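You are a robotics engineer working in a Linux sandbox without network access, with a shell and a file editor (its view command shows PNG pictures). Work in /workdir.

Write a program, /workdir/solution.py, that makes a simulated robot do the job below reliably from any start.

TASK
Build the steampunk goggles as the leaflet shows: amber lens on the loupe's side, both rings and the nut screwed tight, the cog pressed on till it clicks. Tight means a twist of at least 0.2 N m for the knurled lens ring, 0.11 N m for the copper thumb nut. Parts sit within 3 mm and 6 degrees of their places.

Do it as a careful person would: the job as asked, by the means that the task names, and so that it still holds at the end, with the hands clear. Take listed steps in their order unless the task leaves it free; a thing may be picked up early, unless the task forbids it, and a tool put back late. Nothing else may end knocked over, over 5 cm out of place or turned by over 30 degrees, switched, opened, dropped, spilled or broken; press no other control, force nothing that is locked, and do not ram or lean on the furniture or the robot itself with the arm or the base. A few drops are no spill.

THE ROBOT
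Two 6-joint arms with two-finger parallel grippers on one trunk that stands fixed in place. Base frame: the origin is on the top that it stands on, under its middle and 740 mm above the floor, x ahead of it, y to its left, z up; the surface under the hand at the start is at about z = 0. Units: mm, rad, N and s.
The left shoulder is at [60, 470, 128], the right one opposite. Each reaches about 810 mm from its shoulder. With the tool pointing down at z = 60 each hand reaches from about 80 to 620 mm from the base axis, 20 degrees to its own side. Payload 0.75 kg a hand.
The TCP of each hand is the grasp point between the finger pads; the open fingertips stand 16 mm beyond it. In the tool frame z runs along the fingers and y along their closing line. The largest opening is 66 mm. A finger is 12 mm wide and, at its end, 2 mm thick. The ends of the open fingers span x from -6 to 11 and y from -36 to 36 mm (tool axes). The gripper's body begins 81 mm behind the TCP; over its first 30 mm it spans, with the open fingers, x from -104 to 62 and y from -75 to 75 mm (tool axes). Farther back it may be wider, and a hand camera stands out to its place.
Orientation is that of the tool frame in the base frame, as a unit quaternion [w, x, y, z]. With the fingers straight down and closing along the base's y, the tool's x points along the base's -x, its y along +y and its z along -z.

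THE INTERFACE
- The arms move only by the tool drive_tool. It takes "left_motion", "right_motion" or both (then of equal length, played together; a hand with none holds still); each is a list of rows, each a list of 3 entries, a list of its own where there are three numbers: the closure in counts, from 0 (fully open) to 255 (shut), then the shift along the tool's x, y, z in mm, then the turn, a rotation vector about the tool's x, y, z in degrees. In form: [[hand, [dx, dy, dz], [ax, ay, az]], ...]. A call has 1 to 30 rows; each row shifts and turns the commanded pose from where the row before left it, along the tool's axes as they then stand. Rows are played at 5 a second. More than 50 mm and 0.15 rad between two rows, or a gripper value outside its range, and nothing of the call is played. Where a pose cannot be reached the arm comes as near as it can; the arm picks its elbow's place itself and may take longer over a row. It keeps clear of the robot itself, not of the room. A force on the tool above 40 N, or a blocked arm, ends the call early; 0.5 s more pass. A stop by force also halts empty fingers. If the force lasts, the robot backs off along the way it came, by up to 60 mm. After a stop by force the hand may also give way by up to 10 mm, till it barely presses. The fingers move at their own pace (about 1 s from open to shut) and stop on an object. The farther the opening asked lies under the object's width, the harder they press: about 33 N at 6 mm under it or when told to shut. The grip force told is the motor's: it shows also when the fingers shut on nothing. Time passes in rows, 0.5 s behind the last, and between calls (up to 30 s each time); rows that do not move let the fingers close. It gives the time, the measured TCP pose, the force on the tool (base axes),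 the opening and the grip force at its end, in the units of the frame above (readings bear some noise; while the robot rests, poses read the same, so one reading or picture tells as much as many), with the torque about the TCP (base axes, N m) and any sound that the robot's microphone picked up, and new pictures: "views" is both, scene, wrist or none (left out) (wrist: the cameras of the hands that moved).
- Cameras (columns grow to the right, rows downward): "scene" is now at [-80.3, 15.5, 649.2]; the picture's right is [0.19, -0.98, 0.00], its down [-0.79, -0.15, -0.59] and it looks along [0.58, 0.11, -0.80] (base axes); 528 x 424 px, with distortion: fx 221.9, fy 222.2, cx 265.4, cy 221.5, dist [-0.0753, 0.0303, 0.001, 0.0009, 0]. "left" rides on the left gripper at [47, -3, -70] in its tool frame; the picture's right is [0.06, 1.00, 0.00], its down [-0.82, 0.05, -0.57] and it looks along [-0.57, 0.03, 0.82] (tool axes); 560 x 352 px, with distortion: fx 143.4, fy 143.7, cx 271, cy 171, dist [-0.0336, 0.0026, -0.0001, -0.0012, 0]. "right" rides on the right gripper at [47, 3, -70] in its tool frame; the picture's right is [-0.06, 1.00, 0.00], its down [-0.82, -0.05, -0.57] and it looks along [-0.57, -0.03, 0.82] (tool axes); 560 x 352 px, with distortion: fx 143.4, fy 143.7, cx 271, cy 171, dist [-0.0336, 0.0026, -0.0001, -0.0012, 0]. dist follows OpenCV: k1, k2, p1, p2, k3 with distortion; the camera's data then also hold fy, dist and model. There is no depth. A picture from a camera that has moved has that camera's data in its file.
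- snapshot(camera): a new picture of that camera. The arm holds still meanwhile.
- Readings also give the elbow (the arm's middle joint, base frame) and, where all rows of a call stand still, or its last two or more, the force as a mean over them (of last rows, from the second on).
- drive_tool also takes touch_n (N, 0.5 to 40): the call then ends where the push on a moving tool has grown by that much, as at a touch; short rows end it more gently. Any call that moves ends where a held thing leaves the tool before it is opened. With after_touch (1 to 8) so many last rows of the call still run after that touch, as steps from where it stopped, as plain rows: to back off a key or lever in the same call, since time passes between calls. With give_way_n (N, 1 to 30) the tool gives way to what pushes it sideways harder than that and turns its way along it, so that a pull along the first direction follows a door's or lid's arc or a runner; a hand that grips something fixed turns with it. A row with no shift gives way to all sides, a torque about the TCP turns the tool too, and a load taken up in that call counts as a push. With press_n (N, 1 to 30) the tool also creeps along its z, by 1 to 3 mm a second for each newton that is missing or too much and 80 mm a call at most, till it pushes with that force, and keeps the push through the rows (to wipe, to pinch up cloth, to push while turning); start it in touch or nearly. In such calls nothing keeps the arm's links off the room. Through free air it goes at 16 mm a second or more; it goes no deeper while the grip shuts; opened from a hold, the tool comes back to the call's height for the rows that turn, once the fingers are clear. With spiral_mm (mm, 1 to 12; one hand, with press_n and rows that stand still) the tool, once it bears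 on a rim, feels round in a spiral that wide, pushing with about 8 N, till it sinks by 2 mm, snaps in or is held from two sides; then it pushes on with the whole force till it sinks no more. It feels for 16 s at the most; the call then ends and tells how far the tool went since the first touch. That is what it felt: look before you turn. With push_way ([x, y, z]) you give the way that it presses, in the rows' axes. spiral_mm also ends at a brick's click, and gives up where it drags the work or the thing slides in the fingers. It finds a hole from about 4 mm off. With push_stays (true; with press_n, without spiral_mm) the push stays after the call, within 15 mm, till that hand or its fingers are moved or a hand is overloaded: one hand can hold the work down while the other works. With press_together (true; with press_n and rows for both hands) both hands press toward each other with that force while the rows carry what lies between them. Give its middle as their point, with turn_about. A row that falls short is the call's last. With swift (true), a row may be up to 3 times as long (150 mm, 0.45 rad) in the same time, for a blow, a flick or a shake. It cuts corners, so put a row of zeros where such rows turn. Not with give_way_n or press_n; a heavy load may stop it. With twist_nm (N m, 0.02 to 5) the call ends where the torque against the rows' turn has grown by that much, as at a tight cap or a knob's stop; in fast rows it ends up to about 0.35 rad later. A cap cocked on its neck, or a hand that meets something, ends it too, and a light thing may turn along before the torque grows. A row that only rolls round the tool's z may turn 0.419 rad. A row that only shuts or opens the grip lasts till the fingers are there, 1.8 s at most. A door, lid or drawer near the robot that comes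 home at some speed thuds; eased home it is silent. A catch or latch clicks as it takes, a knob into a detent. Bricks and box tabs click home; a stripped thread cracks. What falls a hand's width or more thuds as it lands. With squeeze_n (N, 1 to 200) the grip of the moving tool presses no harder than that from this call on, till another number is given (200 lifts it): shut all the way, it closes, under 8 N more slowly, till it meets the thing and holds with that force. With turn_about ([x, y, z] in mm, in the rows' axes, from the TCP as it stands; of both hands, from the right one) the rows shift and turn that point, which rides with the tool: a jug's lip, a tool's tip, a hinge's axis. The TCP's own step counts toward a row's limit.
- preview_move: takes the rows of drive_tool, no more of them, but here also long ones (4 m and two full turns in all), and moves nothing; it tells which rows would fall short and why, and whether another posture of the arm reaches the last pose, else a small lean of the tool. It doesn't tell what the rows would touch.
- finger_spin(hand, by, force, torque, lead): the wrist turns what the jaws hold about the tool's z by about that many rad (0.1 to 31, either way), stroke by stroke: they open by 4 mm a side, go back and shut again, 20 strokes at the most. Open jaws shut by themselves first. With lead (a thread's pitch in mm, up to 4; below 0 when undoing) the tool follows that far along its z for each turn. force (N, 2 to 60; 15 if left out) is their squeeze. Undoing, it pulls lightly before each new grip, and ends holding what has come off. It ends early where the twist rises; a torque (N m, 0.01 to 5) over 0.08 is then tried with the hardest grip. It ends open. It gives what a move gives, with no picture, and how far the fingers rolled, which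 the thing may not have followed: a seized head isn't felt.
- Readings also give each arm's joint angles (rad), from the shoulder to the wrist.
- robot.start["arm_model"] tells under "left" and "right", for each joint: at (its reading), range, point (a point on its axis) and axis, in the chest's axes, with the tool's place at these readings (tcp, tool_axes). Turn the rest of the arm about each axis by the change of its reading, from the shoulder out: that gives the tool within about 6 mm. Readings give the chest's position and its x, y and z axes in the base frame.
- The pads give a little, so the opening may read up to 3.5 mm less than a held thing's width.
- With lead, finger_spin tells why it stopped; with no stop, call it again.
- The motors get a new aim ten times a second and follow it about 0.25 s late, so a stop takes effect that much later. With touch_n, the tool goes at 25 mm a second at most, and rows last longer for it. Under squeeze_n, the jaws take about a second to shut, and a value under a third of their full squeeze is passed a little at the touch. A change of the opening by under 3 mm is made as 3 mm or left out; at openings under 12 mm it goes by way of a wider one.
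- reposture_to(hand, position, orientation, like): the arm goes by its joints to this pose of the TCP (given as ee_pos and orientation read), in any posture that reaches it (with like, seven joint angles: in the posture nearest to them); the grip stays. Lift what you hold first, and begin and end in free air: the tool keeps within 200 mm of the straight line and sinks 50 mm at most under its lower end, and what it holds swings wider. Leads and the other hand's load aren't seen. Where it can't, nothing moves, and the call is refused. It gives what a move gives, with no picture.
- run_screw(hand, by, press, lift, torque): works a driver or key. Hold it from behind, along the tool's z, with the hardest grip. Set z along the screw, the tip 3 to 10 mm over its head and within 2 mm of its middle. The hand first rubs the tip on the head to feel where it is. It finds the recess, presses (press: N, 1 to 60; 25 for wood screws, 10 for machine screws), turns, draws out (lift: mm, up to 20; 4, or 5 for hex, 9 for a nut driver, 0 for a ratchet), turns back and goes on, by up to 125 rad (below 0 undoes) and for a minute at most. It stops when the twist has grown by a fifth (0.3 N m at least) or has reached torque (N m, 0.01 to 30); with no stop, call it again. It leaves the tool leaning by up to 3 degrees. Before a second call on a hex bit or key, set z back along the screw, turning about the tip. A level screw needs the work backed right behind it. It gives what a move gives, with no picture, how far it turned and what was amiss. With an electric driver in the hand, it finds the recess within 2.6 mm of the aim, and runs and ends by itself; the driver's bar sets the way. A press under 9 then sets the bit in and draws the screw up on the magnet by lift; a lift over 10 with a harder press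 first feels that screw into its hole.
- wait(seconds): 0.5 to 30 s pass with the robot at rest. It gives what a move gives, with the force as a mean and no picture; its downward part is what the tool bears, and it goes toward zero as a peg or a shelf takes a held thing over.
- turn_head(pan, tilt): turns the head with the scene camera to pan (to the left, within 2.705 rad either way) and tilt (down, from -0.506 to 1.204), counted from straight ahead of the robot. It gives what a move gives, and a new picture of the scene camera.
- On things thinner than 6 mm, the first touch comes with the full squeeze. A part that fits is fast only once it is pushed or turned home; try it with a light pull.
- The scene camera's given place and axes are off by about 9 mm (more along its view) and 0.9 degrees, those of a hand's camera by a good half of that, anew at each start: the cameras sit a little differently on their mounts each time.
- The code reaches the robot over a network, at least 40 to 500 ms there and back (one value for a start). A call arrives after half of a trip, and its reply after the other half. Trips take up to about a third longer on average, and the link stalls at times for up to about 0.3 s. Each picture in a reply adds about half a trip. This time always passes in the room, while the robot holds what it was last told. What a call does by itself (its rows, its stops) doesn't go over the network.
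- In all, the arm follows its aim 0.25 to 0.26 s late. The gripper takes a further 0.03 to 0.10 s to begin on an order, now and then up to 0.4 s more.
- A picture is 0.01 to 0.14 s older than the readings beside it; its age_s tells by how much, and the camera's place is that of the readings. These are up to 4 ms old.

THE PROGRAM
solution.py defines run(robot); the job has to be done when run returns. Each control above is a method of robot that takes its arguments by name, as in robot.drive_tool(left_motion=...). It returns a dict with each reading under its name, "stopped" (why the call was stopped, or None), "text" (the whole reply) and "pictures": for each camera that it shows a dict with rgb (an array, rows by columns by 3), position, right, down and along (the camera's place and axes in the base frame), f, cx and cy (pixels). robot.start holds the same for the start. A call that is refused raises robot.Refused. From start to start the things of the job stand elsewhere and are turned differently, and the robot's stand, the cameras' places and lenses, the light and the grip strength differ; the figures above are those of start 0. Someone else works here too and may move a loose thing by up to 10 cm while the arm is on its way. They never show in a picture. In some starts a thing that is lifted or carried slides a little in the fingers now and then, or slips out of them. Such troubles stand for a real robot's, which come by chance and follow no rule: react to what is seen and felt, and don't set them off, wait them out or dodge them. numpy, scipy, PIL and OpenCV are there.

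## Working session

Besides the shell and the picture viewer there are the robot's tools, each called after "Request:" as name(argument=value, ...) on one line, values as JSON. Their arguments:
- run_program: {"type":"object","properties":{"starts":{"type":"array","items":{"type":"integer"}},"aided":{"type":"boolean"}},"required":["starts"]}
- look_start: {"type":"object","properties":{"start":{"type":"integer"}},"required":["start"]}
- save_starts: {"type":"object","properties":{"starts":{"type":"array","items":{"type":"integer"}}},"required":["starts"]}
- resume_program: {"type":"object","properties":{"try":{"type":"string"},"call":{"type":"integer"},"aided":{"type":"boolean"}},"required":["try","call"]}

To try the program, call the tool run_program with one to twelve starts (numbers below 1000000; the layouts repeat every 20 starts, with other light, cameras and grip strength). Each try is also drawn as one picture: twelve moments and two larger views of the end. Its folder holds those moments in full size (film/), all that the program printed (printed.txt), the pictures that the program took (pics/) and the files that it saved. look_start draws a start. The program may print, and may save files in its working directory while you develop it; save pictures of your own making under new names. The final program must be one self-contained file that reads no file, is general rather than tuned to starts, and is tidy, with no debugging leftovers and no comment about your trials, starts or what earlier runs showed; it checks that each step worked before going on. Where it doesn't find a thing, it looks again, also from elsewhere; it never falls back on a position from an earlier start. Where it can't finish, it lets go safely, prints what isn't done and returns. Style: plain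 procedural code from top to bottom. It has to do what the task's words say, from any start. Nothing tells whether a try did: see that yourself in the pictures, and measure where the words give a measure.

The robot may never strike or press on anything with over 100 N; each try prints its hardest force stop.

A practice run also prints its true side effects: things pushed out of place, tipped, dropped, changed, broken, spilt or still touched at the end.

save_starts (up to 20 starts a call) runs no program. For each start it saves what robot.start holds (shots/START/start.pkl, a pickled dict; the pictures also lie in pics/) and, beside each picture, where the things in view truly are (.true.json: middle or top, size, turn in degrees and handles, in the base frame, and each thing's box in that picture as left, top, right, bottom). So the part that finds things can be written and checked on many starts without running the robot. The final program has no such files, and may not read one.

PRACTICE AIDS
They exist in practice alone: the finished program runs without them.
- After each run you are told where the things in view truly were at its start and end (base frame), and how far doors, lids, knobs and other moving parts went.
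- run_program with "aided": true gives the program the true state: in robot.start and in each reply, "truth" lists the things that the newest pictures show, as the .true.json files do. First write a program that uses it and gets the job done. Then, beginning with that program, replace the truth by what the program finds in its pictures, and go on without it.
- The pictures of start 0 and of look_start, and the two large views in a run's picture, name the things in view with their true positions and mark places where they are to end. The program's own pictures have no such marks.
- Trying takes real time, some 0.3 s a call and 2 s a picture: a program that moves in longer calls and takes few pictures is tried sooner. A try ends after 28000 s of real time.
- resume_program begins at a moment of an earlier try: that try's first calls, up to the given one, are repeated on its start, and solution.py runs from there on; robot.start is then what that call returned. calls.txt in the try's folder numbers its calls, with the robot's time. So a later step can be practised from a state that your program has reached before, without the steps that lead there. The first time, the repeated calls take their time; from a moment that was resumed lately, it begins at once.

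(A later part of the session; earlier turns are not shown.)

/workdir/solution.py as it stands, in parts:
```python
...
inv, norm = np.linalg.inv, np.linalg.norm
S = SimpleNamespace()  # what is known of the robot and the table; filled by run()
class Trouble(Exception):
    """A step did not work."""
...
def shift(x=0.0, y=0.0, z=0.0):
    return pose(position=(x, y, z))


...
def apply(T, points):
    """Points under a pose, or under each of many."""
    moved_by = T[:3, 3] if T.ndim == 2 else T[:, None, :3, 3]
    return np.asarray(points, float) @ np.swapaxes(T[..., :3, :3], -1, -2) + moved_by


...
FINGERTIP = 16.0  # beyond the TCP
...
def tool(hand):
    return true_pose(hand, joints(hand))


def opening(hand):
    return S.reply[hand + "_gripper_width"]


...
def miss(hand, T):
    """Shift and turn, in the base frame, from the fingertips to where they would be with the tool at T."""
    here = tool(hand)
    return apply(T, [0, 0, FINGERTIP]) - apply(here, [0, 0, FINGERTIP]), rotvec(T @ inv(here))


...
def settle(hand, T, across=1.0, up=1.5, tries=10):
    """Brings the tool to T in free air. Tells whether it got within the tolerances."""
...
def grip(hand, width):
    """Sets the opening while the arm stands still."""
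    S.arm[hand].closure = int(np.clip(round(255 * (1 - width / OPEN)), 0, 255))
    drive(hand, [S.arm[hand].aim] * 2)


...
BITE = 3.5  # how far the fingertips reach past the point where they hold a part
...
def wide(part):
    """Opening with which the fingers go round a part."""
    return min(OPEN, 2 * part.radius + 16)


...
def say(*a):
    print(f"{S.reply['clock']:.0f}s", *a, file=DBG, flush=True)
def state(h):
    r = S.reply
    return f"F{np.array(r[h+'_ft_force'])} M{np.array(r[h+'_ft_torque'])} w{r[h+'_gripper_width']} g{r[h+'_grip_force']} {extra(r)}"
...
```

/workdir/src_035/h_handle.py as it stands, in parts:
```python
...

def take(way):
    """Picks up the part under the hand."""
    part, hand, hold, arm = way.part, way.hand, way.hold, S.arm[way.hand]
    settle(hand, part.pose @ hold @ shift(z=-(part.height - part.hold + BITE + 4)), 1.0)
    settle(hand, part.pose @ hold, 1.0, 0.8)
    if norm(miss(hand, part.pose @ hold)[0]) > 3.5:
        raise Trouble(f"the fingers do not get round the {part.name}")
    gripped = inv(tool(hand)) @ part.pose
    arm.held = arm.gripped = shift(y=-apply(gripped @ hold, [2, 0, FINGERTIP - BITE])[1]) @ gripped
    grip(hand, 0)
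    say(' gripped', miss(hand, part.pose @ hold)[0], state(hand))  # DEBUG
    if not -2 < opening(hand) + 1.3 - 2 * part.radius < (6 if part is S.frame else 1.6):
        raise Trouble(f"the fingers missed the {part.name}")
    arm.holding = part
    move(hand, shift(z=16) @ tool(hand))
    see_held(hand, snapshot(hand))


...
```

```bash
cd /workdir && cat src/c_edges.py src/d_calib.py
```

```text
# ---------------------------------------------------------------- pictures and edges
# An edge sample is a row of nine numbers: a point, its tangent (the inside lies to the left), and the weights of
# red, green and blue by which the outside is brighter (zeros: any step in colour counts).

def project(view, points):
    """Pixels of points given in the camera's frame."""
    depth = np.maximum(points[..., 2], 1e-3)
    x, y = points[..., 0] / depth, points[..., 1] / depth
    k1, k2, p1, p2, k3 = view.distortion
    r = np.minimum(x * x + y * y, 9.0)
    radial = 1 + r * (k1 + r * (k2 + r * k3))
    return np.stack([view.fx * (x * radial + 2 * p1 * x * y + p2 * (r + 2 * x * x)) + view.cx,
                     view.fy * (y * radial + p1 * (r + 2 * y * y) + 2 * p2 * x * y) + view.cy], axis=-1)


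def sample(image, pixels, method=cv2.INTER_LINEAR):
    grid = np.clip(pixels, -50, 2000).astype(np.float32)
    found = cv2.remap(image, grid.reshape(len(grid), -1, 2), None, method)
    return found.reshape(pixels.shape[:-1] + image.shape[2:])


def slopes(rgb, blur):
    smooth = cv2.GaussianBlur(rgb, (0, 0), blur)
    return cv2.Scharr(smooth, -1, 1, 0) / 32, cv2.Scharr(smooth, -1, 0, 1) / 32


def make_view(picture, hand=None):
    u, _, vt = np.linalg.svd(np.column_stack([picture["right"], picture["down"], picture["along"]]))
    rgb = picture["rgb"].astype(np.float32)
    view = SimpleNamespace(rgb=rgb, fine=slopes(rgb, 0.6), coarse=slopes(rgb, 2.5), hand=hand,
                           fx=picture["f"], fy=picture.get("fy", picture["f"]), cx=picture["cx"], cy=picture["cy"],
                           distortion=picture.get("dist", np.zeros(5)), pose=pose(u @ vt, picture["position"]),
                           clear=np.pad(np.ones(np.array(rgb.shape[:2]) - 6, np.uint8), 3))
    if hand:
        view.q = backward(hand, view.pose @ inv(nominal_mount(hand)))
        view.opening = opening(hand)
        update_view(view)
    return view


def update_view(view):
    """Gives a hand's picture its calibrated pose and masks the fingers."""
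    view.tool = true_pose(view.hand, view.q)
    view.pose = view.tool @ mount(view.hand)
    view.open = np.pad(np.ones(np.array(view.rgb.shape[:2]) - 6, np.uint8), 3)
    view.clear = view.open.copy()
    for side in (1, -1):
        rim = (FINGER_RIM + [0, view.opening / 2, 0]) * [1, side, 1]
        pixels = project(view, apply(inv(mount(view.hand)), rim))
        edge = view.cx + 400 * side
        cover(view, np.vstack([[[edge, pixels[0, 1] - 10]], pixels, [[pixels[-1, 0], 400], [edge, 400]]]))
    view.clear[325:] = 0


def cover(view, polygon, margin=2):
    corners = [np.round(polygon).astype(np.int32)]
    cv2.fillPoly(view.clear, corners, 0)
    cv2.polylines(view.clear, corners, True, 0, 2 * margin + 1)


def snapshot(hand):
    reply = S.robot.snapshot(camera=hand)
    return make_view(reply["pictures"][hand], hand)


def straight(a, b, spacing=2.0, brighter=(0, 0, 0)):
    a, b = np.array(a, float), np.array(b, float)
    count = max(2, int(norm(b - a) / spacing))
    points = a + ((np.arange(count) + 0.5) / count)[:, None] * (b - a)
    return np.column_stack([points, np.tile(np.r_[unit(b - a), brighter], (count, 1))])


def circle(radius, z, x=0.0, y=0.0, brighter=(0, 0, 0)):
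    count = int(12 + 1.8 * radius)
    a = np.arange(count) * 2 * np.pi / count
    return np.column_stack([x + radius * np.cos(a), y + radius * np.sin(a), np.full(count, z),
                            -np.sin(a), np.cos(a), np.zeros(count), np.tile(brighter, (count, 1))])


def rectangle(half_x, half_y, z, spacing, brighter=(0, 0, 0)):
    corners = [(half_x, half_y, z), (-half_x, half_y, z), (-half_x, -half_y, z), (half_x, -half_y, z)]
    return np.vstack([straight(corners[k], corners[(k + 1) % 4], spacing, brighter) for k in range(4)])


def outline(shape, eye):
    """The edge samples of a shape that an eye in its frame can see. A tube with a bore below zero ends in a dome."""
    edges = [shape.edges]
    for x, y, radius, inner, low, high in shape.tubes:
        toward = eye[:2] - [x, y]
        if inner < 0:
            ray = unit(eye - [x, y, high])
            level = unit(np.cross(UP, ray))
            axes, arc = np.array([level, np.cross(ray, level), ray]), circle(radius, 0)
            arc = np.column_stack([arc[:, :3] @ axes + [x, y, high], arc[:, 3:6] @ axes, arc[:, 6:]])
            edges.append(arc[arc[:, 2] > high - 1])
        if high - low > 4.5 and norm(toward) > radius:
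            for side in (1, -1):
                a = np.arctan2(toward[1], toward[0]) + side * np.arccos(radius / norm(toward))
                foot = [x + radius * np.cos(a), y + radius * np.sin(a)]
                edges.append(straight(foot + [low], foot + [high], 1.5)[::side] * [1, 1, 1, side, side, side, 1, 1, 1])
    edges = np.vstack(edges)
    return edges[~hidden(shape.tubes, edges[:, :3], eye)]


def hidden(tubes, points, eye):
    """Which points lie behind one of the upright tubes (x, y, outer radius, inner radius, low, high)."""
    behind = np.zeros(len(points), bool)
    ray = eye - points
    rise = np.where(abs(ray[:, 2]) < 1e-6, 1e-6, ray[:, 2])
    for x, y, outer, inner, low, high in tubes:
        ends = np.sort([(low + 0.2 - points[:, 2]) / rise, (high - 0.2 - points[:, 2]) / rise], axis=0).clip(0, 1)
        start = points[:, :2] - [x, y]
        closest = np.clip(-(start * ray[:, :2]).sum(1) / (ray[:, :2] ** 2).sum(1), ends[0], ends[1])
        near, first, last = (norm(start + t[:, None] * ray[:, :2], axis=1) for t in (closest, ends[0], ends[1]))
        behind |= (ends[1] > ends[0]) & (near < outer - 0.25) & (np.maximum(first, last) > inner + 0.25)
    return behind


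def in_picture(view, T, edges):
    """Pixels, outward normals and visibility of edge samples under one or many poses in the camera's frame."""
    turned = np.swapaxes(T[..., :3, :3], -1, -2)
    points = edges[:, :3] @ turned + T[..., None, :3, 3]
    pixels = project(view, points)
    tangent = project(view, points + 0.05 * edges[:, 3:6] @ turned) - pixels
    tangent /= norm(tangent, axis=-1, keepdims=True) + 1e-12
    seen = (sample(view.clear, pixels, cv2.INTER_NEAREST) > 0) & (norm(points[..., :2], axis=-1) < 2.8 * points[..., 2])
    return pixels, tangent[..., ::-1] * [-1, 1], seen


def contrast(gradient, pixels, normals, brighter):
    """Steepness of the step in colour across the edges."""
    step = sample(gradient[0], pixels) * normals[..., :1] + sample(gradient[1], pixels) * normals[..., 1:]
    return np.where(brighter.any(axis=-1), (step * brighter).sum(-1).clip(0), norm(step, axis=-1))


def evidence(view, poses, edges, coarse, strong):
    """How well the picture bears out the edges under each of many poses in the camera's frame."""
    pixels, normals, seen = in_picture(view, poses, edges)
    steep = contrast(view.coarse if coarse else view.fine, pixels, normals, edges[:, 6:])
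    return (seen * steep / (steep + strong * (0.35 if coarse else 1))).sum(-1) / (seen.sum(-1) + 0.15 * len(edges))


def match(view, T, edges, reach, strong):
    """Looks for the picture's edge along each sample's normal. Gives samples, pixels found, normals, weights."""
    pixels, normals, seen = in_picture(view, T, edges)
    edges, pixels, normals = edges[seen], pixels[seen], normals[seen]
    if not len(edges):
        return edges, pixels, normals, np.zeros(0)
    offsets = np.arange(-reach - 1, reach + 1.1, 0.5)
    track = pixels[:, None] + offsets[:, None] * normals[:, None]
    steep = contrast(view.fine, track, normals[:, None], edges[:, None, 6:])
    steep = gaussian_filter1d(steep, 2.5 if reach > 5 else 0.8, axis=1)
    peak = np.pad((steep[:, 1:-1] > steep[:, :-2]) & (steep[:, 1:-1] >= steep[:, 2:]), ((0, 0), (1, 1)))
    merit = peak * sample(view.clear, track, cv2.INTER_NEAREST) * steep * np.exp(-(offsets / reach) ** 2)
    best, rows = merit.argmax(axis=1).clip(1, len(offsets) - 2), np.arange(len(edges))
    a, b, c = steep[rows, best - 1], steep[rows, best], steep[rows, best + 1]
    offset = offsets[best] + 0.5 * np.clip(0.5 * (a - c) / np.minimum(a - 2 * b + c, -1e-6), -1, 1)
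    return edges, pixels + offset[:, None] * normals, normals, (merit.max(axis=1) > 0) * b * b / (b * b + strong ** 2)


def fit(views, shape, relative, covariance, start, reaches):
    """Refines x so that the shape, at the poses relative(x) in the views' camera frames, lies on their edges."""
    x, prior = np.array(start, float), inv(covariance)
    for reach in reaches:
        matches = [match(view, T, outline(shape, inv(T)[:3, 3]), reach, shape.strong)
                   for view, T in zip(views, relative(x))]
        weight = np.concatenate([m[3] for m in matches])

        def distances(v):
            return np.concatenate([((project(view, apply(T, m[0][:, :3])) - m[1]) * m[2]).sum(1)
                                   for view, T, m in zip(views, relative(v), matches)])
        scale = max(0.15 * reach, 0.4)
        off, J = derivative(distances, x)
        for _ in range(4):
            w = weight / (1 + (off / scale) ** 2) / (2 * scale) ** 2
            information = J.T @ (w[:, None] * J)
            step = -np.linalg.solve(information + prior, J.T @ (w * off) + prior @ x)
            x, off = x + step, off + J @ step
    support = (weight / (1 + (off / 0.7) ** 4)).sum()
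    return SimpleNamespace(x=x, information=information, support=support, quality=support / max(len(weight), 20),
                           surprise=x @ prior @ x)


def locate(views, shape, relative, covariance, guesses=200, refined=3):
    """Like fit, but from the best of many guesses that are drawn with the covariance."""
    draws = S.random.multivariate_normal(np.zeros(len(covariance)), covariance, guesses)
    draws[0] = 0
    poses = np.array([relative(x) for x in draws])
    score, scatter = 0, 0
    for k, view in enumerate(views):
        edges = outline(shape, inv(poses[0, k])[:3, 3])
        pixels, _, seen = in_picture(view, poses[:20, k], edges)
        scatter = max(scatter, np.median(norm(pixels[1:] - pixels[0], axis=-1)[:, seen[0]]) if seen[0].any() else 0)
        score = score + evidence(view, poses[:, k], edges, scatter > shape.blurred_from, shape.strong)
    reaches = [r for r in (16, 10, 6, 4) if r < min(scatter, shape.widest_reach)] + [3, 2, 1.5, 1.5]
    starts = draws[np.argsort(-score)[:refined]]
    return max((fit(views, shape, relative, covariance, x, reaches) for x in starts),
               key=lambda found: found.quality - 0.002 * found.surprise)


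def make_shape(edges, tubes=(), strong=15.0, blurred_from=6.0, widest_reach=5.0):
    return SimpleNamespace(edges=np.vstack(edges), tubes=list(tubes), strong=strong, blurred_from=blurred_from,
                           widest_reach=widest_reach)


# ---------------------------------------------------------------- calibration against the board

BOARD_HALF, BOARD_TOP = np.array([100.0, 310.0]), 9.0
MAT_HALF, MAT_TOP = np.array([55.0, 130.0]), 10.0
BOARD = make_shape([rectangle(*BOARD_HALF, BOARD_TOP, 6, (-0.4, -1.6, -1.2)),
                    rectangle(*MAT_HALF, MAT_TOP, 3, (0.5, 0.4, 0.1))], strong=8, blurred_from=3, widest_reach=20)
# A finger's outline as its camera sees it, with y from the finger's inner face: from the back, over the tip, inward.
FINGER_RIM = np.array([[22, 26, -45], [15.3, 12.8, -15], [9, 0.1, 15], [-2.3, 0.2, 13], [-22.8, 5.9, -42], [-40, 8, -70]])
# Where a hand looks from: ahead of the board's middle, outward, up; yaw toward the middle, pitch, roll outward (degrees).
STATIONS = np.array([(40, 110, 150, 0, 0, 0), (70, 130, 150, 0, 25, 0), (70, 300, 150, 25, 25, 0), (80, 390, 140, 0, 8, 0),
                     (0, 300, 150, 0, -10, 0), (20, 270, 150, 80, 0, -10), (30, 130, 140, 80, 10, 12),
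                     (20, 60, 135, 0, -14, -10), (40, 70, 130, -60, 0, -12), (40, 20, 120, 20, 8, -8)])
SURVEY_SHIFTS = ((0, 0, 0), (-15, 35, 0), (10, -25, 15), (-30, 60, -5))


def finger_shape(width):
    edges = []
    for side in (1, -1):
        back, tip, pad, root = (FINGER_RIM[1:5] + [0, width / 2, 0]) * [1, side, 1]
        for a, b in ((back, tip), (pad, root)):
            edges.append(straight(*(a, b)[::side], 1.5, (0.4, 0.4, 0.2)))
    return make_shape(edges, strong=12, blurred_from=3, widest_reach=20)


def find_board(view, known):
    """Pose of the board, if not yet known, from the scene camera, whose picture is given a pose that agrees with it."""
    guesses = np.array([shift(x, y) @ turn(z=yaw) for x in range(110, 400, 10) for y in range(-180, 181, 10)
                        for yaw in np.radians(np.arange(-16, 17, 4))])
    score = np.concatenate([evidence(view, inv(view.pose) @ batch, BOARD.edges[::3], True, BOARD.strong)
                            for batch in np.array_split(guesses, 10)])
    spread = np.diag(np.array([15, 15, 20, 0.03, 0.03, 0.05]) ** 2)
    best = None
    for guess in guesses[np.argsort(-score)[:4]]:
        found = fit([view], BOARD, lambda x: [inv(view.pose) @ guess @ twist(x)], spread, np.zeros(6), (8, 6, 4, 3, 2, 2))
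        if best is None or found.quality > best[0]:
            best = found.quality, guess @ twist(found.x)
    if best[0] < 0.35:
        return None
    eye, seen = view.pose[:3, 3], best[1]
    board = shift(*(eye + (seen[:3, 3] - eye) * eye[2] / (eye[2] - seen[2, 3]))) @ turn(z=heading(seen))
    board = board if known is None else known
    view.pose = board @ inv(seen) @ view.pose
    return board


def predicted(hand, sighting, calibration):
    """The camera's pose under a calibration: in the base frame for a sighting of the board, else in the tool's."""
    if sighting.q is None:
        return mount(hand, calibration)
    return true_pose(hand, sighting.q, calibration) @ mount(hand, calibration)


def recalibrate(hand):
    arm = S.arm[hand]

    def misfit(z):
        return np.concatenate([s.scale @ untwist(inv(s.pose) @ predicted(hand, s, z * CALIBRATION_SPREAD))
                               for s in arm.sightings])
    z = arm.calibration / CALIBRATION_SPREAD
    off, J = derivative(misfit, z, 1e-4)
    for tolerance in (30, 10, 3, 3):
        w = np.repeat(1 / (1 + (off.reshape(-1, 6) ** 2).mean(1) / tolerance ** 2), 6)
        information = J.T @ (w[:, None] * J) + np.eye(len(z))
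        z = z - np.linalg.solve(information, J.T @ (w * off) + z)
        off = misfit(z)
    arm.calibration = z * CALIBRATION_SPREAD
    arm.doubt = inv(information) * np.outer(CALIBRATION_SPREAD, CALIBRATION_SPREAD)
    arm.agreeing = sum(s.q is not None and e < 2.5 for s, e in zip(arm.sightings, np.sqrt((off.reshape(-1, 6) ** 2).mean(1))))


def sight(view, fingers=False):
    """Measures where a hand's camera is, on the board or on the fingers, and improves the arm's calibration."""
    hand, arm = view.hand, S.arm[view.hand]
    sighting = SimpleNamespace(q=None if fingers else view.q)
    expected = predicted(hand, sighting, arm.calibration)
    _, J = derivative(lambda c: untwist(inv(expected) @ predicted(hand, sighting, c)), arm.calibration)
    floor = np.diag(np.array([0.3, 0.3, 0.3, 0.0015, 0.0015, 0.0015]) ** 2)
    update_view(view)
    if fingers:
        view.clear = view.open
    shape, place = (finger_shape(view.opening), np.eye(4)) if fingers else (BOARD, S.board)
    found = locate([view], shape, lambda x: [inv(expected @ twist(x)) @ place], 2 * J @ arm.doubt @ J.T + 9 * floor)
    good = found.quality > 0.5 and found.support > 50
    if good:
        sighting.pose = expected @ twist(found.x)
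        noise = inv(found.information + 1e-6 * np.eye(6)) + floor
        sighting.scale = np.linalg.cholesky(inv(noise)).T
        arm.sightings.append(sighting)
        recalibrate(hand)
    update_view(view)
    return good


def calibrate(hand, views):
    """Calibrates an arm afresh, taking the pictures of a survey in other orders till they agree."""
    arm, order = S.arm[hand], list(views)
    best = dict(vars(arm), agreeing=0)
    for _ in range(8):
        arm.calibration, arm.doubt, arm.sightings, arm.agreeing = np.zeros(18), np.diag(CALIBRATION_SPREAD ** 2), [], 0
        for view in views[:4]:
            sight(view, fingers=True)
        for view in [view for view in order if not sight(view)]:
            sight(view)
        say(' calibration', hand, arm.agreeing, len(views), arm.calibration[12:15])  # DEBUG
        if arm.agreeing > max(best["agreeing"], len(views) / 2):
            best = dict(vars(arm))
        if arm.agreeing >= len(views) - 1:
            break
        S.random.shuffle(order)
    vars(arm).update(best)
    if not arm.agreeing:
        raise Trouble(f"the {hand} hand's camera does not make out the board")


def new_arm(hand):
    return SimpleNamespace(aim=joints(hand), closure=0, calibration=np.zeros(18), lead=FRICTION, holding=None,
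                           gripped=None, held=None, pressing=False, adrift=True)


def park(hand):
    """Takes a hand up and to its own side, out of the way of the other and of the scene camera."""
    here = tool(hand)
    if here[2, 3] < 110:
        move(hand, shift(z=120 - here[2, 3]) @ here)
    move(hand, hand_down([270, 450 * SIDE[hand], 220]))
    anchor(hand)


def scene_view():
    """A picture of the scene camera; the first one also finds the board, on which all else is measured."""
    for pan in (0.0, 0.2, -0.2):
        view = make_view(call("turn_head", pan=pan, tilt=1.1)["pictures"]["scene"])
        board = find_board(view, S.board)
        if board is not None:
            S.board = board
            return view
    raise Trouble("the board is not found")


def survey(hand, offset):
    """Pictures of the hand's half of the table from varied postures; they also calibrate the arm."""
    side, views = SIDE[hand], []
    for ahead, outward, height, yaw, pitch, roll in STATIONS + np.r_[offset, 0, 0, 0]:
        position = [max(S.board[0, 3], 190) + ahead, side * outward, height]
        leaning = turn(y=-np.radians(pitch)) @ turn(x=side * np.radians(roll))
        T = shift(*position) @ leaning @ hand_down([0, 0, 0], -side * np.radians(yaw))
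        if reachable(hand, T):
            move(hand, T)
            views.append(snapshot(hand))
    calibrate(hand, views)
    for view in views:
        update_view(view)
    return views


def begin(robot):
    S.robot, S.reply, S.random = robot, robot.start, np.random.default_rng(0)
    S.board, S.wood, S.heard, S.surveys = None, {}, "", 0
    S.arm = {hand: new_arm(hand) for hand in HANDS}
```

```bash
cd /workdir && cat dev/ed.py && cat > dev/tmp.py <<'EOF'
import sys; sys.path.insert(0, 'dev')
from ed import *
p = 'src/h_handle.py'
s = open(p).read()
old = s[s.index('def take(way):'):s.index('    if not -2 < opening(hand) + 1.3')]
new = '''def take(way):
    """Picks up the part under the hand. Fingers that shut on the cog's teeth take it again, higher up on its hub."""
    part, hand, hold, arm = way.part, way.hand, way.hold, S.arm[way.hand]
    settle(hand, part.pose @ hold @ shift(z=-(part.height - part.hold + BITE + 4)), 1.0)
    for _ in range(2):
        settle(hand, part.pose @ hold, 1.0, 0.8)
        if norm(miss(hand, part.pose @ hold)[0]) > 3.5:
            raise Trouble(f"the fingers do not get round the {part.name}")
        gripped = inv(tool(hand)) @ part.pose
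        arm.held = arm.gripped = shift(y=-apply(gripped @ hold, [2, 0, FINGERTIP - BITE])[1]) @ gripped
        grip(hand, 0)
        say(' gripped', miss(hand, part.pose @ hold)[0], state(hand))  # DEBUG
        if part.kind != "cog" or opening(hand) < 2 * part.radius + 3:
            break
        grip(hand, wide(part))
        part.pose = part.pose @ shift(z=1.5)
'''
open(p, 'w').write(s.replace(old, new))
EOF
python3 dev/tmp.py && dev/build.sh final && wc -l solution.py && grep -n 'DEBUG\|say(\|S\.tag\|\bDEG\b\|\bout\b *[.=,]\|extra(\|state(' solution.py; python3 -m pyflakes solution.py 2>&1 | head; awk 'length > 120 {print FILENAME": "FNR": "length}' solution.py | wc -l;  awk 'length > 128 {print FNR": "length": "$0}' solution.py; grep -n -B3 '^# ------' solution.py | head -120
```

```text
def sub(path, old, new):
    path='/workdir/src/'+path
    s=open(path).read()
    assert s.count(old)==1, (path, s.count(old), old[:70])
    open(path,'w').write(s.replace(old,new))
def between(path, start, end, new):
    path='/workdir/src/'+path
    s=open(path).read(); a=s.index(start); b=s.index(end,a) if end else len(s)
    open(path,'w').write(s[:a]+new+s[b:])
2009 solution.py
782:    """Best pose of a shape near T, and how much of its outline the pictures bear out."""
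1917:    """Moves the frame away from where a part is lost or hard to make out. Tells whether there was a way to do so."""
python3.13: No module named pyflakes
30
742: 142:     "loupe": kind(joined(turned_part(6.5, 0, 8, 2.75), turned_part(15, 0, 8, 12.5, LOUPE_LENGTH), STEM), 6.5, 8, 5.5, 0.0, 15.0, middle=28.0),
1047: 132:     return not part.pitch or (abs(heading(site)) < 1 and norm(site[:2, 3] - BEST_SITE) < 130 and on_strap(site, helper)[0] < np.inf)
1137: 131:     "frame": ((BROWN, BRASS), [(0, 40, 27, 19), (0, -40, 27, 19)] + [(0, y, 10, 0) for y in (-110, -92, -74, 0, 74, 92, 110)], 72),
1202: 133:     _, labels, sizes, _ = cv2.connectedComponentsWithStats(cv2.morphologyEx(white.astype(np.uint8), cv2.MORPH_OPEN, np.ones((3, 3))))
22-    """A step did not work."""
23-
24-
25:# ---------------------------------------------------------------- poses
--
89-    return here, np.array([(function(x + d) - here) / step for d in np.eye(len(x)) * step]).T
90-
91-
92:# ---------------------------------------------------------------- the arms
--
321-    drive(hand, [S.arm[hand].aim] * 2)
322-
323-
324:# ---------------------------------------------------------------- pictures and edges
--
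526-                           widest_reach=widest_reach)
527-
528-
529:# ---------------------------------------------------------------- calibration against the board
--
684-    S.robot, S.reply, S.random = robot, robot.start, np.random.default_rng(0)
685-    S.board, S.wood, S.heard, S.surveys = None, {}, "", 0
686-    S.arm = {hand: new_arm(hand) for hand in HANDS}
687:# ---------------------------------------------------------------- the kit
--
785-    return T @ twist(found.x), found.quality
786-
787-
788:# ---------------------------------------------------------------- room for the hand, and the choice of a grasp
--
954-    return (things[:, 3:] - offsets[:, 2])[near].max(initial=floor) + 16
955-
956-
957:# ---------------------------------------------------------------- where to work, and where to put things aside
--
1123-    if way is None:
1124-        raise Trouble(f"no hand can take the {part.name} where it lies")
1125-    return way
1126:# ---------------------------------------------------------------- finding things
--
1354-    return missing
1355-
1356-
1357:# ---------------------------------------------------------------- taking and placing
--
1610-    S.sure = False
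1611-
1612-
1613:# ---------------------------------------------------------------- screwing
--
1742-    check_seated(hand, part)
1743-
1744-
1745:# ---------------------------------------------------------------- the loupe's swing
--
1801-        release_frame(helper)
1802-
1803-
1804:# ---------------------------------------------------------------- parts that have fallen, or were not found
--
1922-    return bool(way)
1923-
1924-
1925:# ---------------------------------------------------------------- the job
```

```bash
cd /workdir && cat dev/dbg.py; cat dev/dig.sh; ls runs | tail -5; ls runs/035* | head -30
```

```text
# ---- development helpers
import pickle, time
np.set_printoptions(precision=2, suppress=True, linewidth=170)
DEG = np.array([1, 1, 1, 57.3, 57.3, 57.3])
LOG = []
DBG = open('debug.txt', 'w')
_make_view = make_view
def make_view(picture, hand=None):
    v = _make_view(picture, hand)
    v.picture = picture; v.index = len(LOG)
    LOG.append(dict(picture=picture, hand=hand, reply={k: x for k, x in S.reply.items() if k != 'pictures'}, tag=getattr(S, 'tag', ''),
                    calibration=S.arm[hand].calibration.copy() if hand else None))
    return v
def dump(**more):
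    state = {k: v for k, v in vars(S).items() if k not in ('robot', 'views', 'scene', 'reply', 'random')}
    pickle.dump(dict(log=LOG, state=state, truth=S.robot.start.get('truth'), **more), open('log.pkl', 'wb'))
def extra(r):
    return [l for l in r['text'].split('\n') if not l.startswith(('left_', 'right_', 'chest', 'head', 'clock', 'left joints', 'right joints', 'truth', 'stops so far'))]
TRUTH_NAME = {'frame':'goggle frame','amber lens':'amber goggle lens','green lens':'green goggle lens','first ring':'knurled lens ring','second ring':'knurled lens ring',
  'spacer':'black loupe spacer','loupe':'swing loupe','nut':'copper thumb nut','cog':'silver brow cog'}
def from_truth():
    tr = S.robot.start['truth']
    b = [t for t in tr if 'board' in t['name']][0]
    W = S.board @ inv(shift(*b['centre'][:2]) @ turn(z=np.radians(b['yaw'] + 90)))
    S.W = W; S.parts = new_parts(); S.frame = S.parts['frame']
    for n, p in S.parts.items():
        t = [t for t in tr if t['name'] == TRUTH_NAME[n]][-1 if n == 'second ring' else 0]
        p.pose = W @ shift(*t['centre'][:2], t['foot_top_z'][0]) @ turn(z=np.radians(t['yaw']))
        if n == 'loupe': p.pose = p.pose @ shift(-28)
        if n == 'frame': p.pose = p.pose @ turn(z=np.pi/2)
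    t = [t for t in tr if 'leaflet' in t['name']][0]
    S.leaflet = W @ shift(*t['centre'][:2]) @ turn(z=np.radians(t['yaw'] + 90))
def say(*a):
    print(f"{S.reply['clock']:.0f}s", *a, file=DBG, flush=True)
def state(h):
    r = S.reply
    return f"F{np.array(r[h+'_ft_force'])} M{np.array(r[h+'_ft_torque'])} w{r[h+'_gripper_width']} g{r[h+'_grip_force']} {extra(r)}"
def save_state():
    pickle.dump({k: v for k, v in vars(S).items() if k not in ('robot', 'views', 'scene', 'reply')}, open(f'state_{getattr(S, "tag", "")}.pkl', 'wb'))
def run(robot):
    try:
        experiment(robot)
    except Exception:
        import traceback; print(traceback.format_exc()[-1500:])
    finally:
        dump()
#!/bin/bash
# dig.sh RUN from_s to_s [width]
awk -v a=$2 -v b=$3 '{t=$1+0; if (t>=a && t<=b) print}' runs/$1/debug.txt | grep -v "^[0-9]*s     " | sed -e 's/  */ /g; s/\[ /[/g; s/ \]/]/g' | cut -c1-${4:-230}
035_start277
036_start245
036_start262
036_start266
036_start277
runs/035_start262:
calls.txt
debug.txt
film
film.png
log.pkl
pics
printed.txt
solution.py

runs/035_start264:
calls.txt
debug.txt
film
film.png
log.pkl
pics
printed.txt
solution.py

runs/035_start266:
calls.txt
debug.txt
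film
film.png
log.pkl
pics
printed.txt
solution.py
```

```bash
cd /workdir && cp solution.py dev/final_before_tidy.py && awk 'length > 120 {print FNR": "$0}' solution.py; python3 - <<'EOF'
import ast, collections
src=open('/workdir/solution.py').read(); t=ast.parse(src)
top=[]
for n in t.body:
    if isinstance(n,(ast.FunctionDef,ast.ClassDef)): top.append(n.name)
    elif isinstance(n,ast.Assign):
        for x in n.targets:
            top+= [e.id for e in ast.walk(x) if isinstance(e,ast.Name)]
    elif isinstance(n,(ast.Import,ast.ImportFrom)): top+=[a.asname or a.name for a in n.names]
loads=collections.Counter(n.id for n in ast.walk(t) if isinstance(n,ast.Name) and isinstance(n.ctx,ast.Load))
print('unused top', [x for x in top if not loads[x]])
print('dups', [x for x,c in collections.Counter(top).items() if c>1])
import builtins
for f in t.body:
    if isinstance(f,ast.FunctionDef):
        st={n.id for n in ast.walk(f) if isinstance(n,ast.Name) and isinstance(n.ctx,ast.Store)}|{a.arg for n in ast.walk(f) if isinstance(n,ast.arguments) for a in n.args+n.kwonlyargs+([n.vararg] if n.vararg else [])+([n.kwarg] if n.kwarg else [])}|{n.name for n in ast.walk(f) if isinstance(n,ast.FunctionDef) and n is not f}|{n.name for n in ast.walk(f) if isinstance(n,ast.ExceptHandler) and n.name}
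        ld={n.id for n in ast.walk(f) if isinstance(n,ast.Name) and isinstance(n.ctx,ast.Load)}
        un=[x for x in st-ld if x!='_']
        sh=[x for x in st if x in top]
        und=[x for x in ld-st-set(top) if not hasattr(builtins,x)]
        if un or sh or und: print(f.name,'unused',un,'shadow',sh,'undefined',und)
# attributes stored but never loaded
sa={n.attr for n in ast.walk(t) if isinstance(n,ast.Attribute) and isinstance(n.ctx,ast.Store)}|{k.arg for n in ast.walk(t) if isinstance(n,ast.Call) and getattr(n.func,'id','')=='SimpleNamespace' for k in n.keywords if k.arg}
la={n.attr for n in ast.walk(t) if isinstance(n,ast.Attribute) and isinstance(n.ctx,ast.Load)}
print('attrs never read', sa-la)
print('no docstring', [f.name for f in t.body if isinstance(f,ast.FunctionDef) and not ast.get_docstring(f) and f.end_lineno-f.lineno>6])
EOF
```

```text
283:         arm.lead = FRICTION + np.clip(arm.lead - FRICTION + [(way < 0) | WRIST, (way > 0) | WRIST] * short, -0.016, 0.016)
536: FINGER_RIM = np.array([[22, 26, -45], [15.3, 12.8, -15], [9, 0.1, 15], [-2.3, 0.2, 13], [-22.8, 5.9, -42], [-40, 8, -70]])
537: # Where a hand looks from: ahead of the board's middle, outward, up; yaw toward the middle, pitch, roll outward (degrees).
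538: STATIONS = np.array([(40, 110, 150, 0, 0, 0), (70, 130, 150, 0, 25, 0), (70, 300, 150, 25, 25, 0), (80, 390, 140, 0, 8, 0),
562:         found = fit([view], BOARD, lambda x: [inv(view.pose) @ guess @ twist(x)], spread, np.zeros(6), (8, 6, 4, 3, 2, 2))
596:     arm.agreeing = sum(s.q is not None and e < 2.5 for s, e in zip(arm.sightings, np.sqrt((off.reshape(-1, 6) ** 2).mean(1))))
724:     return edges, tubes + [(*POST, 2.1, 0, BRACKET_TOP, 47), (*POST, 2.5, 0, 47, POST_TOP), (*PEG, 5.5, 0, 26.1, BOSS_TOP)]
742:     "loupe": kind(joined(turned_part(6.5, 0, 8, 2.75), turned_part(15, 0, 8, 12.5, LOUPE_LENGTH), STEM), 6.5, 8, 5.5, 0.0, 15.0, middle=28.0),
797: BODY = np.array([(x, y, z) for x, y, near in ((-104, 0, -90), (-104, 25, -90), (-104, -25, -90), (62, 22, -58), (62, -22, -58),
798:                                               (30, 75, -81), (30, -75, -81), (-30, 75, -81), (-30, -75, -81), (0, 75, -60),
905:     """Poses through which the hand gets from A to B clear of the fixtures, turning on the way, first or last; or None."""
936:                 if total < best.cost and route(hand, lift @ part.pose @ hold, lift @ target @ hold, extent(part, inv(hold))):
968:         T = (site @ shift(0, SIDE[hand] * 110, 3) @ turn(z=skew) @ turn(x=-SIDE[hand] * 0.65) @ hand_down([0, 0, FINGERTIP])
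995:     if gap(footprint, pins) < margin or (abs(apply(inv(S.board), footprint[:, :3])[:, :2]) > BOARD_HALF - 9 - margin).any():
999:     for hand, point in (("left", (0, CUP_Y)), ("left", (0, -CUP_Y)), ("right", (0, -CUP_Y)), ("right", POST), ("right", PEG)):
1023:                     holds = [grasp([0, 0, part.hold - 3.5 * (tilts[0] > OVERTURNED)], spin, side * max(tilts[0] - 0.62, 0))
1047:     return not part.pitch or (abs(heading(site)) < 1 and norm(site[:2, 3] - BEST_SITE) < 130 and on_strap(site, helper)[0] < np.inf)
1101:                 T = shift(*top + pull[:3, 3] / 7) @ turn(z=yaw) @ turn(y=pitch) @ hand_down([0, 0, FINGERTIP]) @ shift(-2.5)
1102:                 cost = strain(hand, T, 0, things) + strain(hand, pull @ T, 0, things) + (across + max(along - 200, 0)) / 5
1137:     "frame": ((BROWN, BRASS), [(0, 40, 27, 19), (0, -40, 27, 19)] + [(0, y, 10, 0) for y in (-110, -92, -74, 0, 74, 92, 110)], 72),
1160:     return sample(view.rgb, pixels), seen * (view.pose[2, 3] - points[..., 2]) / far * np.minimum(view.fx / far, 0.7) ** 2
1201:     white = (top[..., 1] > 0.12) & (top[..., 2] > -0.45) & (apply(inv(S.board), np.dstack([GRID, top[..., 0]]))[..., 0] > 115)
1202:     _, labels, sizes, _ = cv2.connectedComponentsWithStats(cv2.morphologyEx(white.astype(np.uint8), cv2.MORPH_OPEN, np.ones((3, 3))))
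1212:     S.leaflet = turn(z=yaw) @ shift(foot(yaw)[:, 0].min() + LEAFLET_DEPTH, np.percentile(foot(yaw)[:, 1], [1, 99]).mean())
1252:     """The ways in which a part may lie with its middle near T: upright, over the board's edge, toppled or overturned."""
1288:         T, quality = refit(part.shape, start, views, spread(1.5, 1, 0.01 if part.kind == "frame" else 0.05, 0.05), 60, 2)
1673:     """Grips a ring or the nut and turns it clockwise till the last spin, till it is tight or till the fingers roll off."""
1845:     score = np.mean([evidence(view, inv(view.pose) @ poses, outline(part.shape, apply(inv(poses[0]), view.pose[:3, 3]))[::2],
1927: JOB = (("fit", "amber lens"), ("fit", "green lens"), ("fit", "first ring"), ("fit", "second ring"), ("screw", "second ring"),
1928:        ("screw", "first ring"), ("fit", "spacer"), ("fit", "loupe"), ("fit", "nut"), ("screw", "nut"), ("centre", "loupe"),
unused top ['run']
dups []
settle unused [] shadow ['gap'] undefined []
lower unused [] shadow ['sunk'] undefined []
hidden unused [] shadow ['closest'] undefined []
find_board unused [] shadow ['spread'] undefined []
spread unused [] shadow ['tilt'] undefined []
twist_to unused [] shadow ['sunk'] undefined []
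note_turn unused [] shadow ['sunk'] undefined []
attrs never read set()
no docstring ['make_view', 'recalibrate', 'bare_frame', 'hold_frame', 'run']
```

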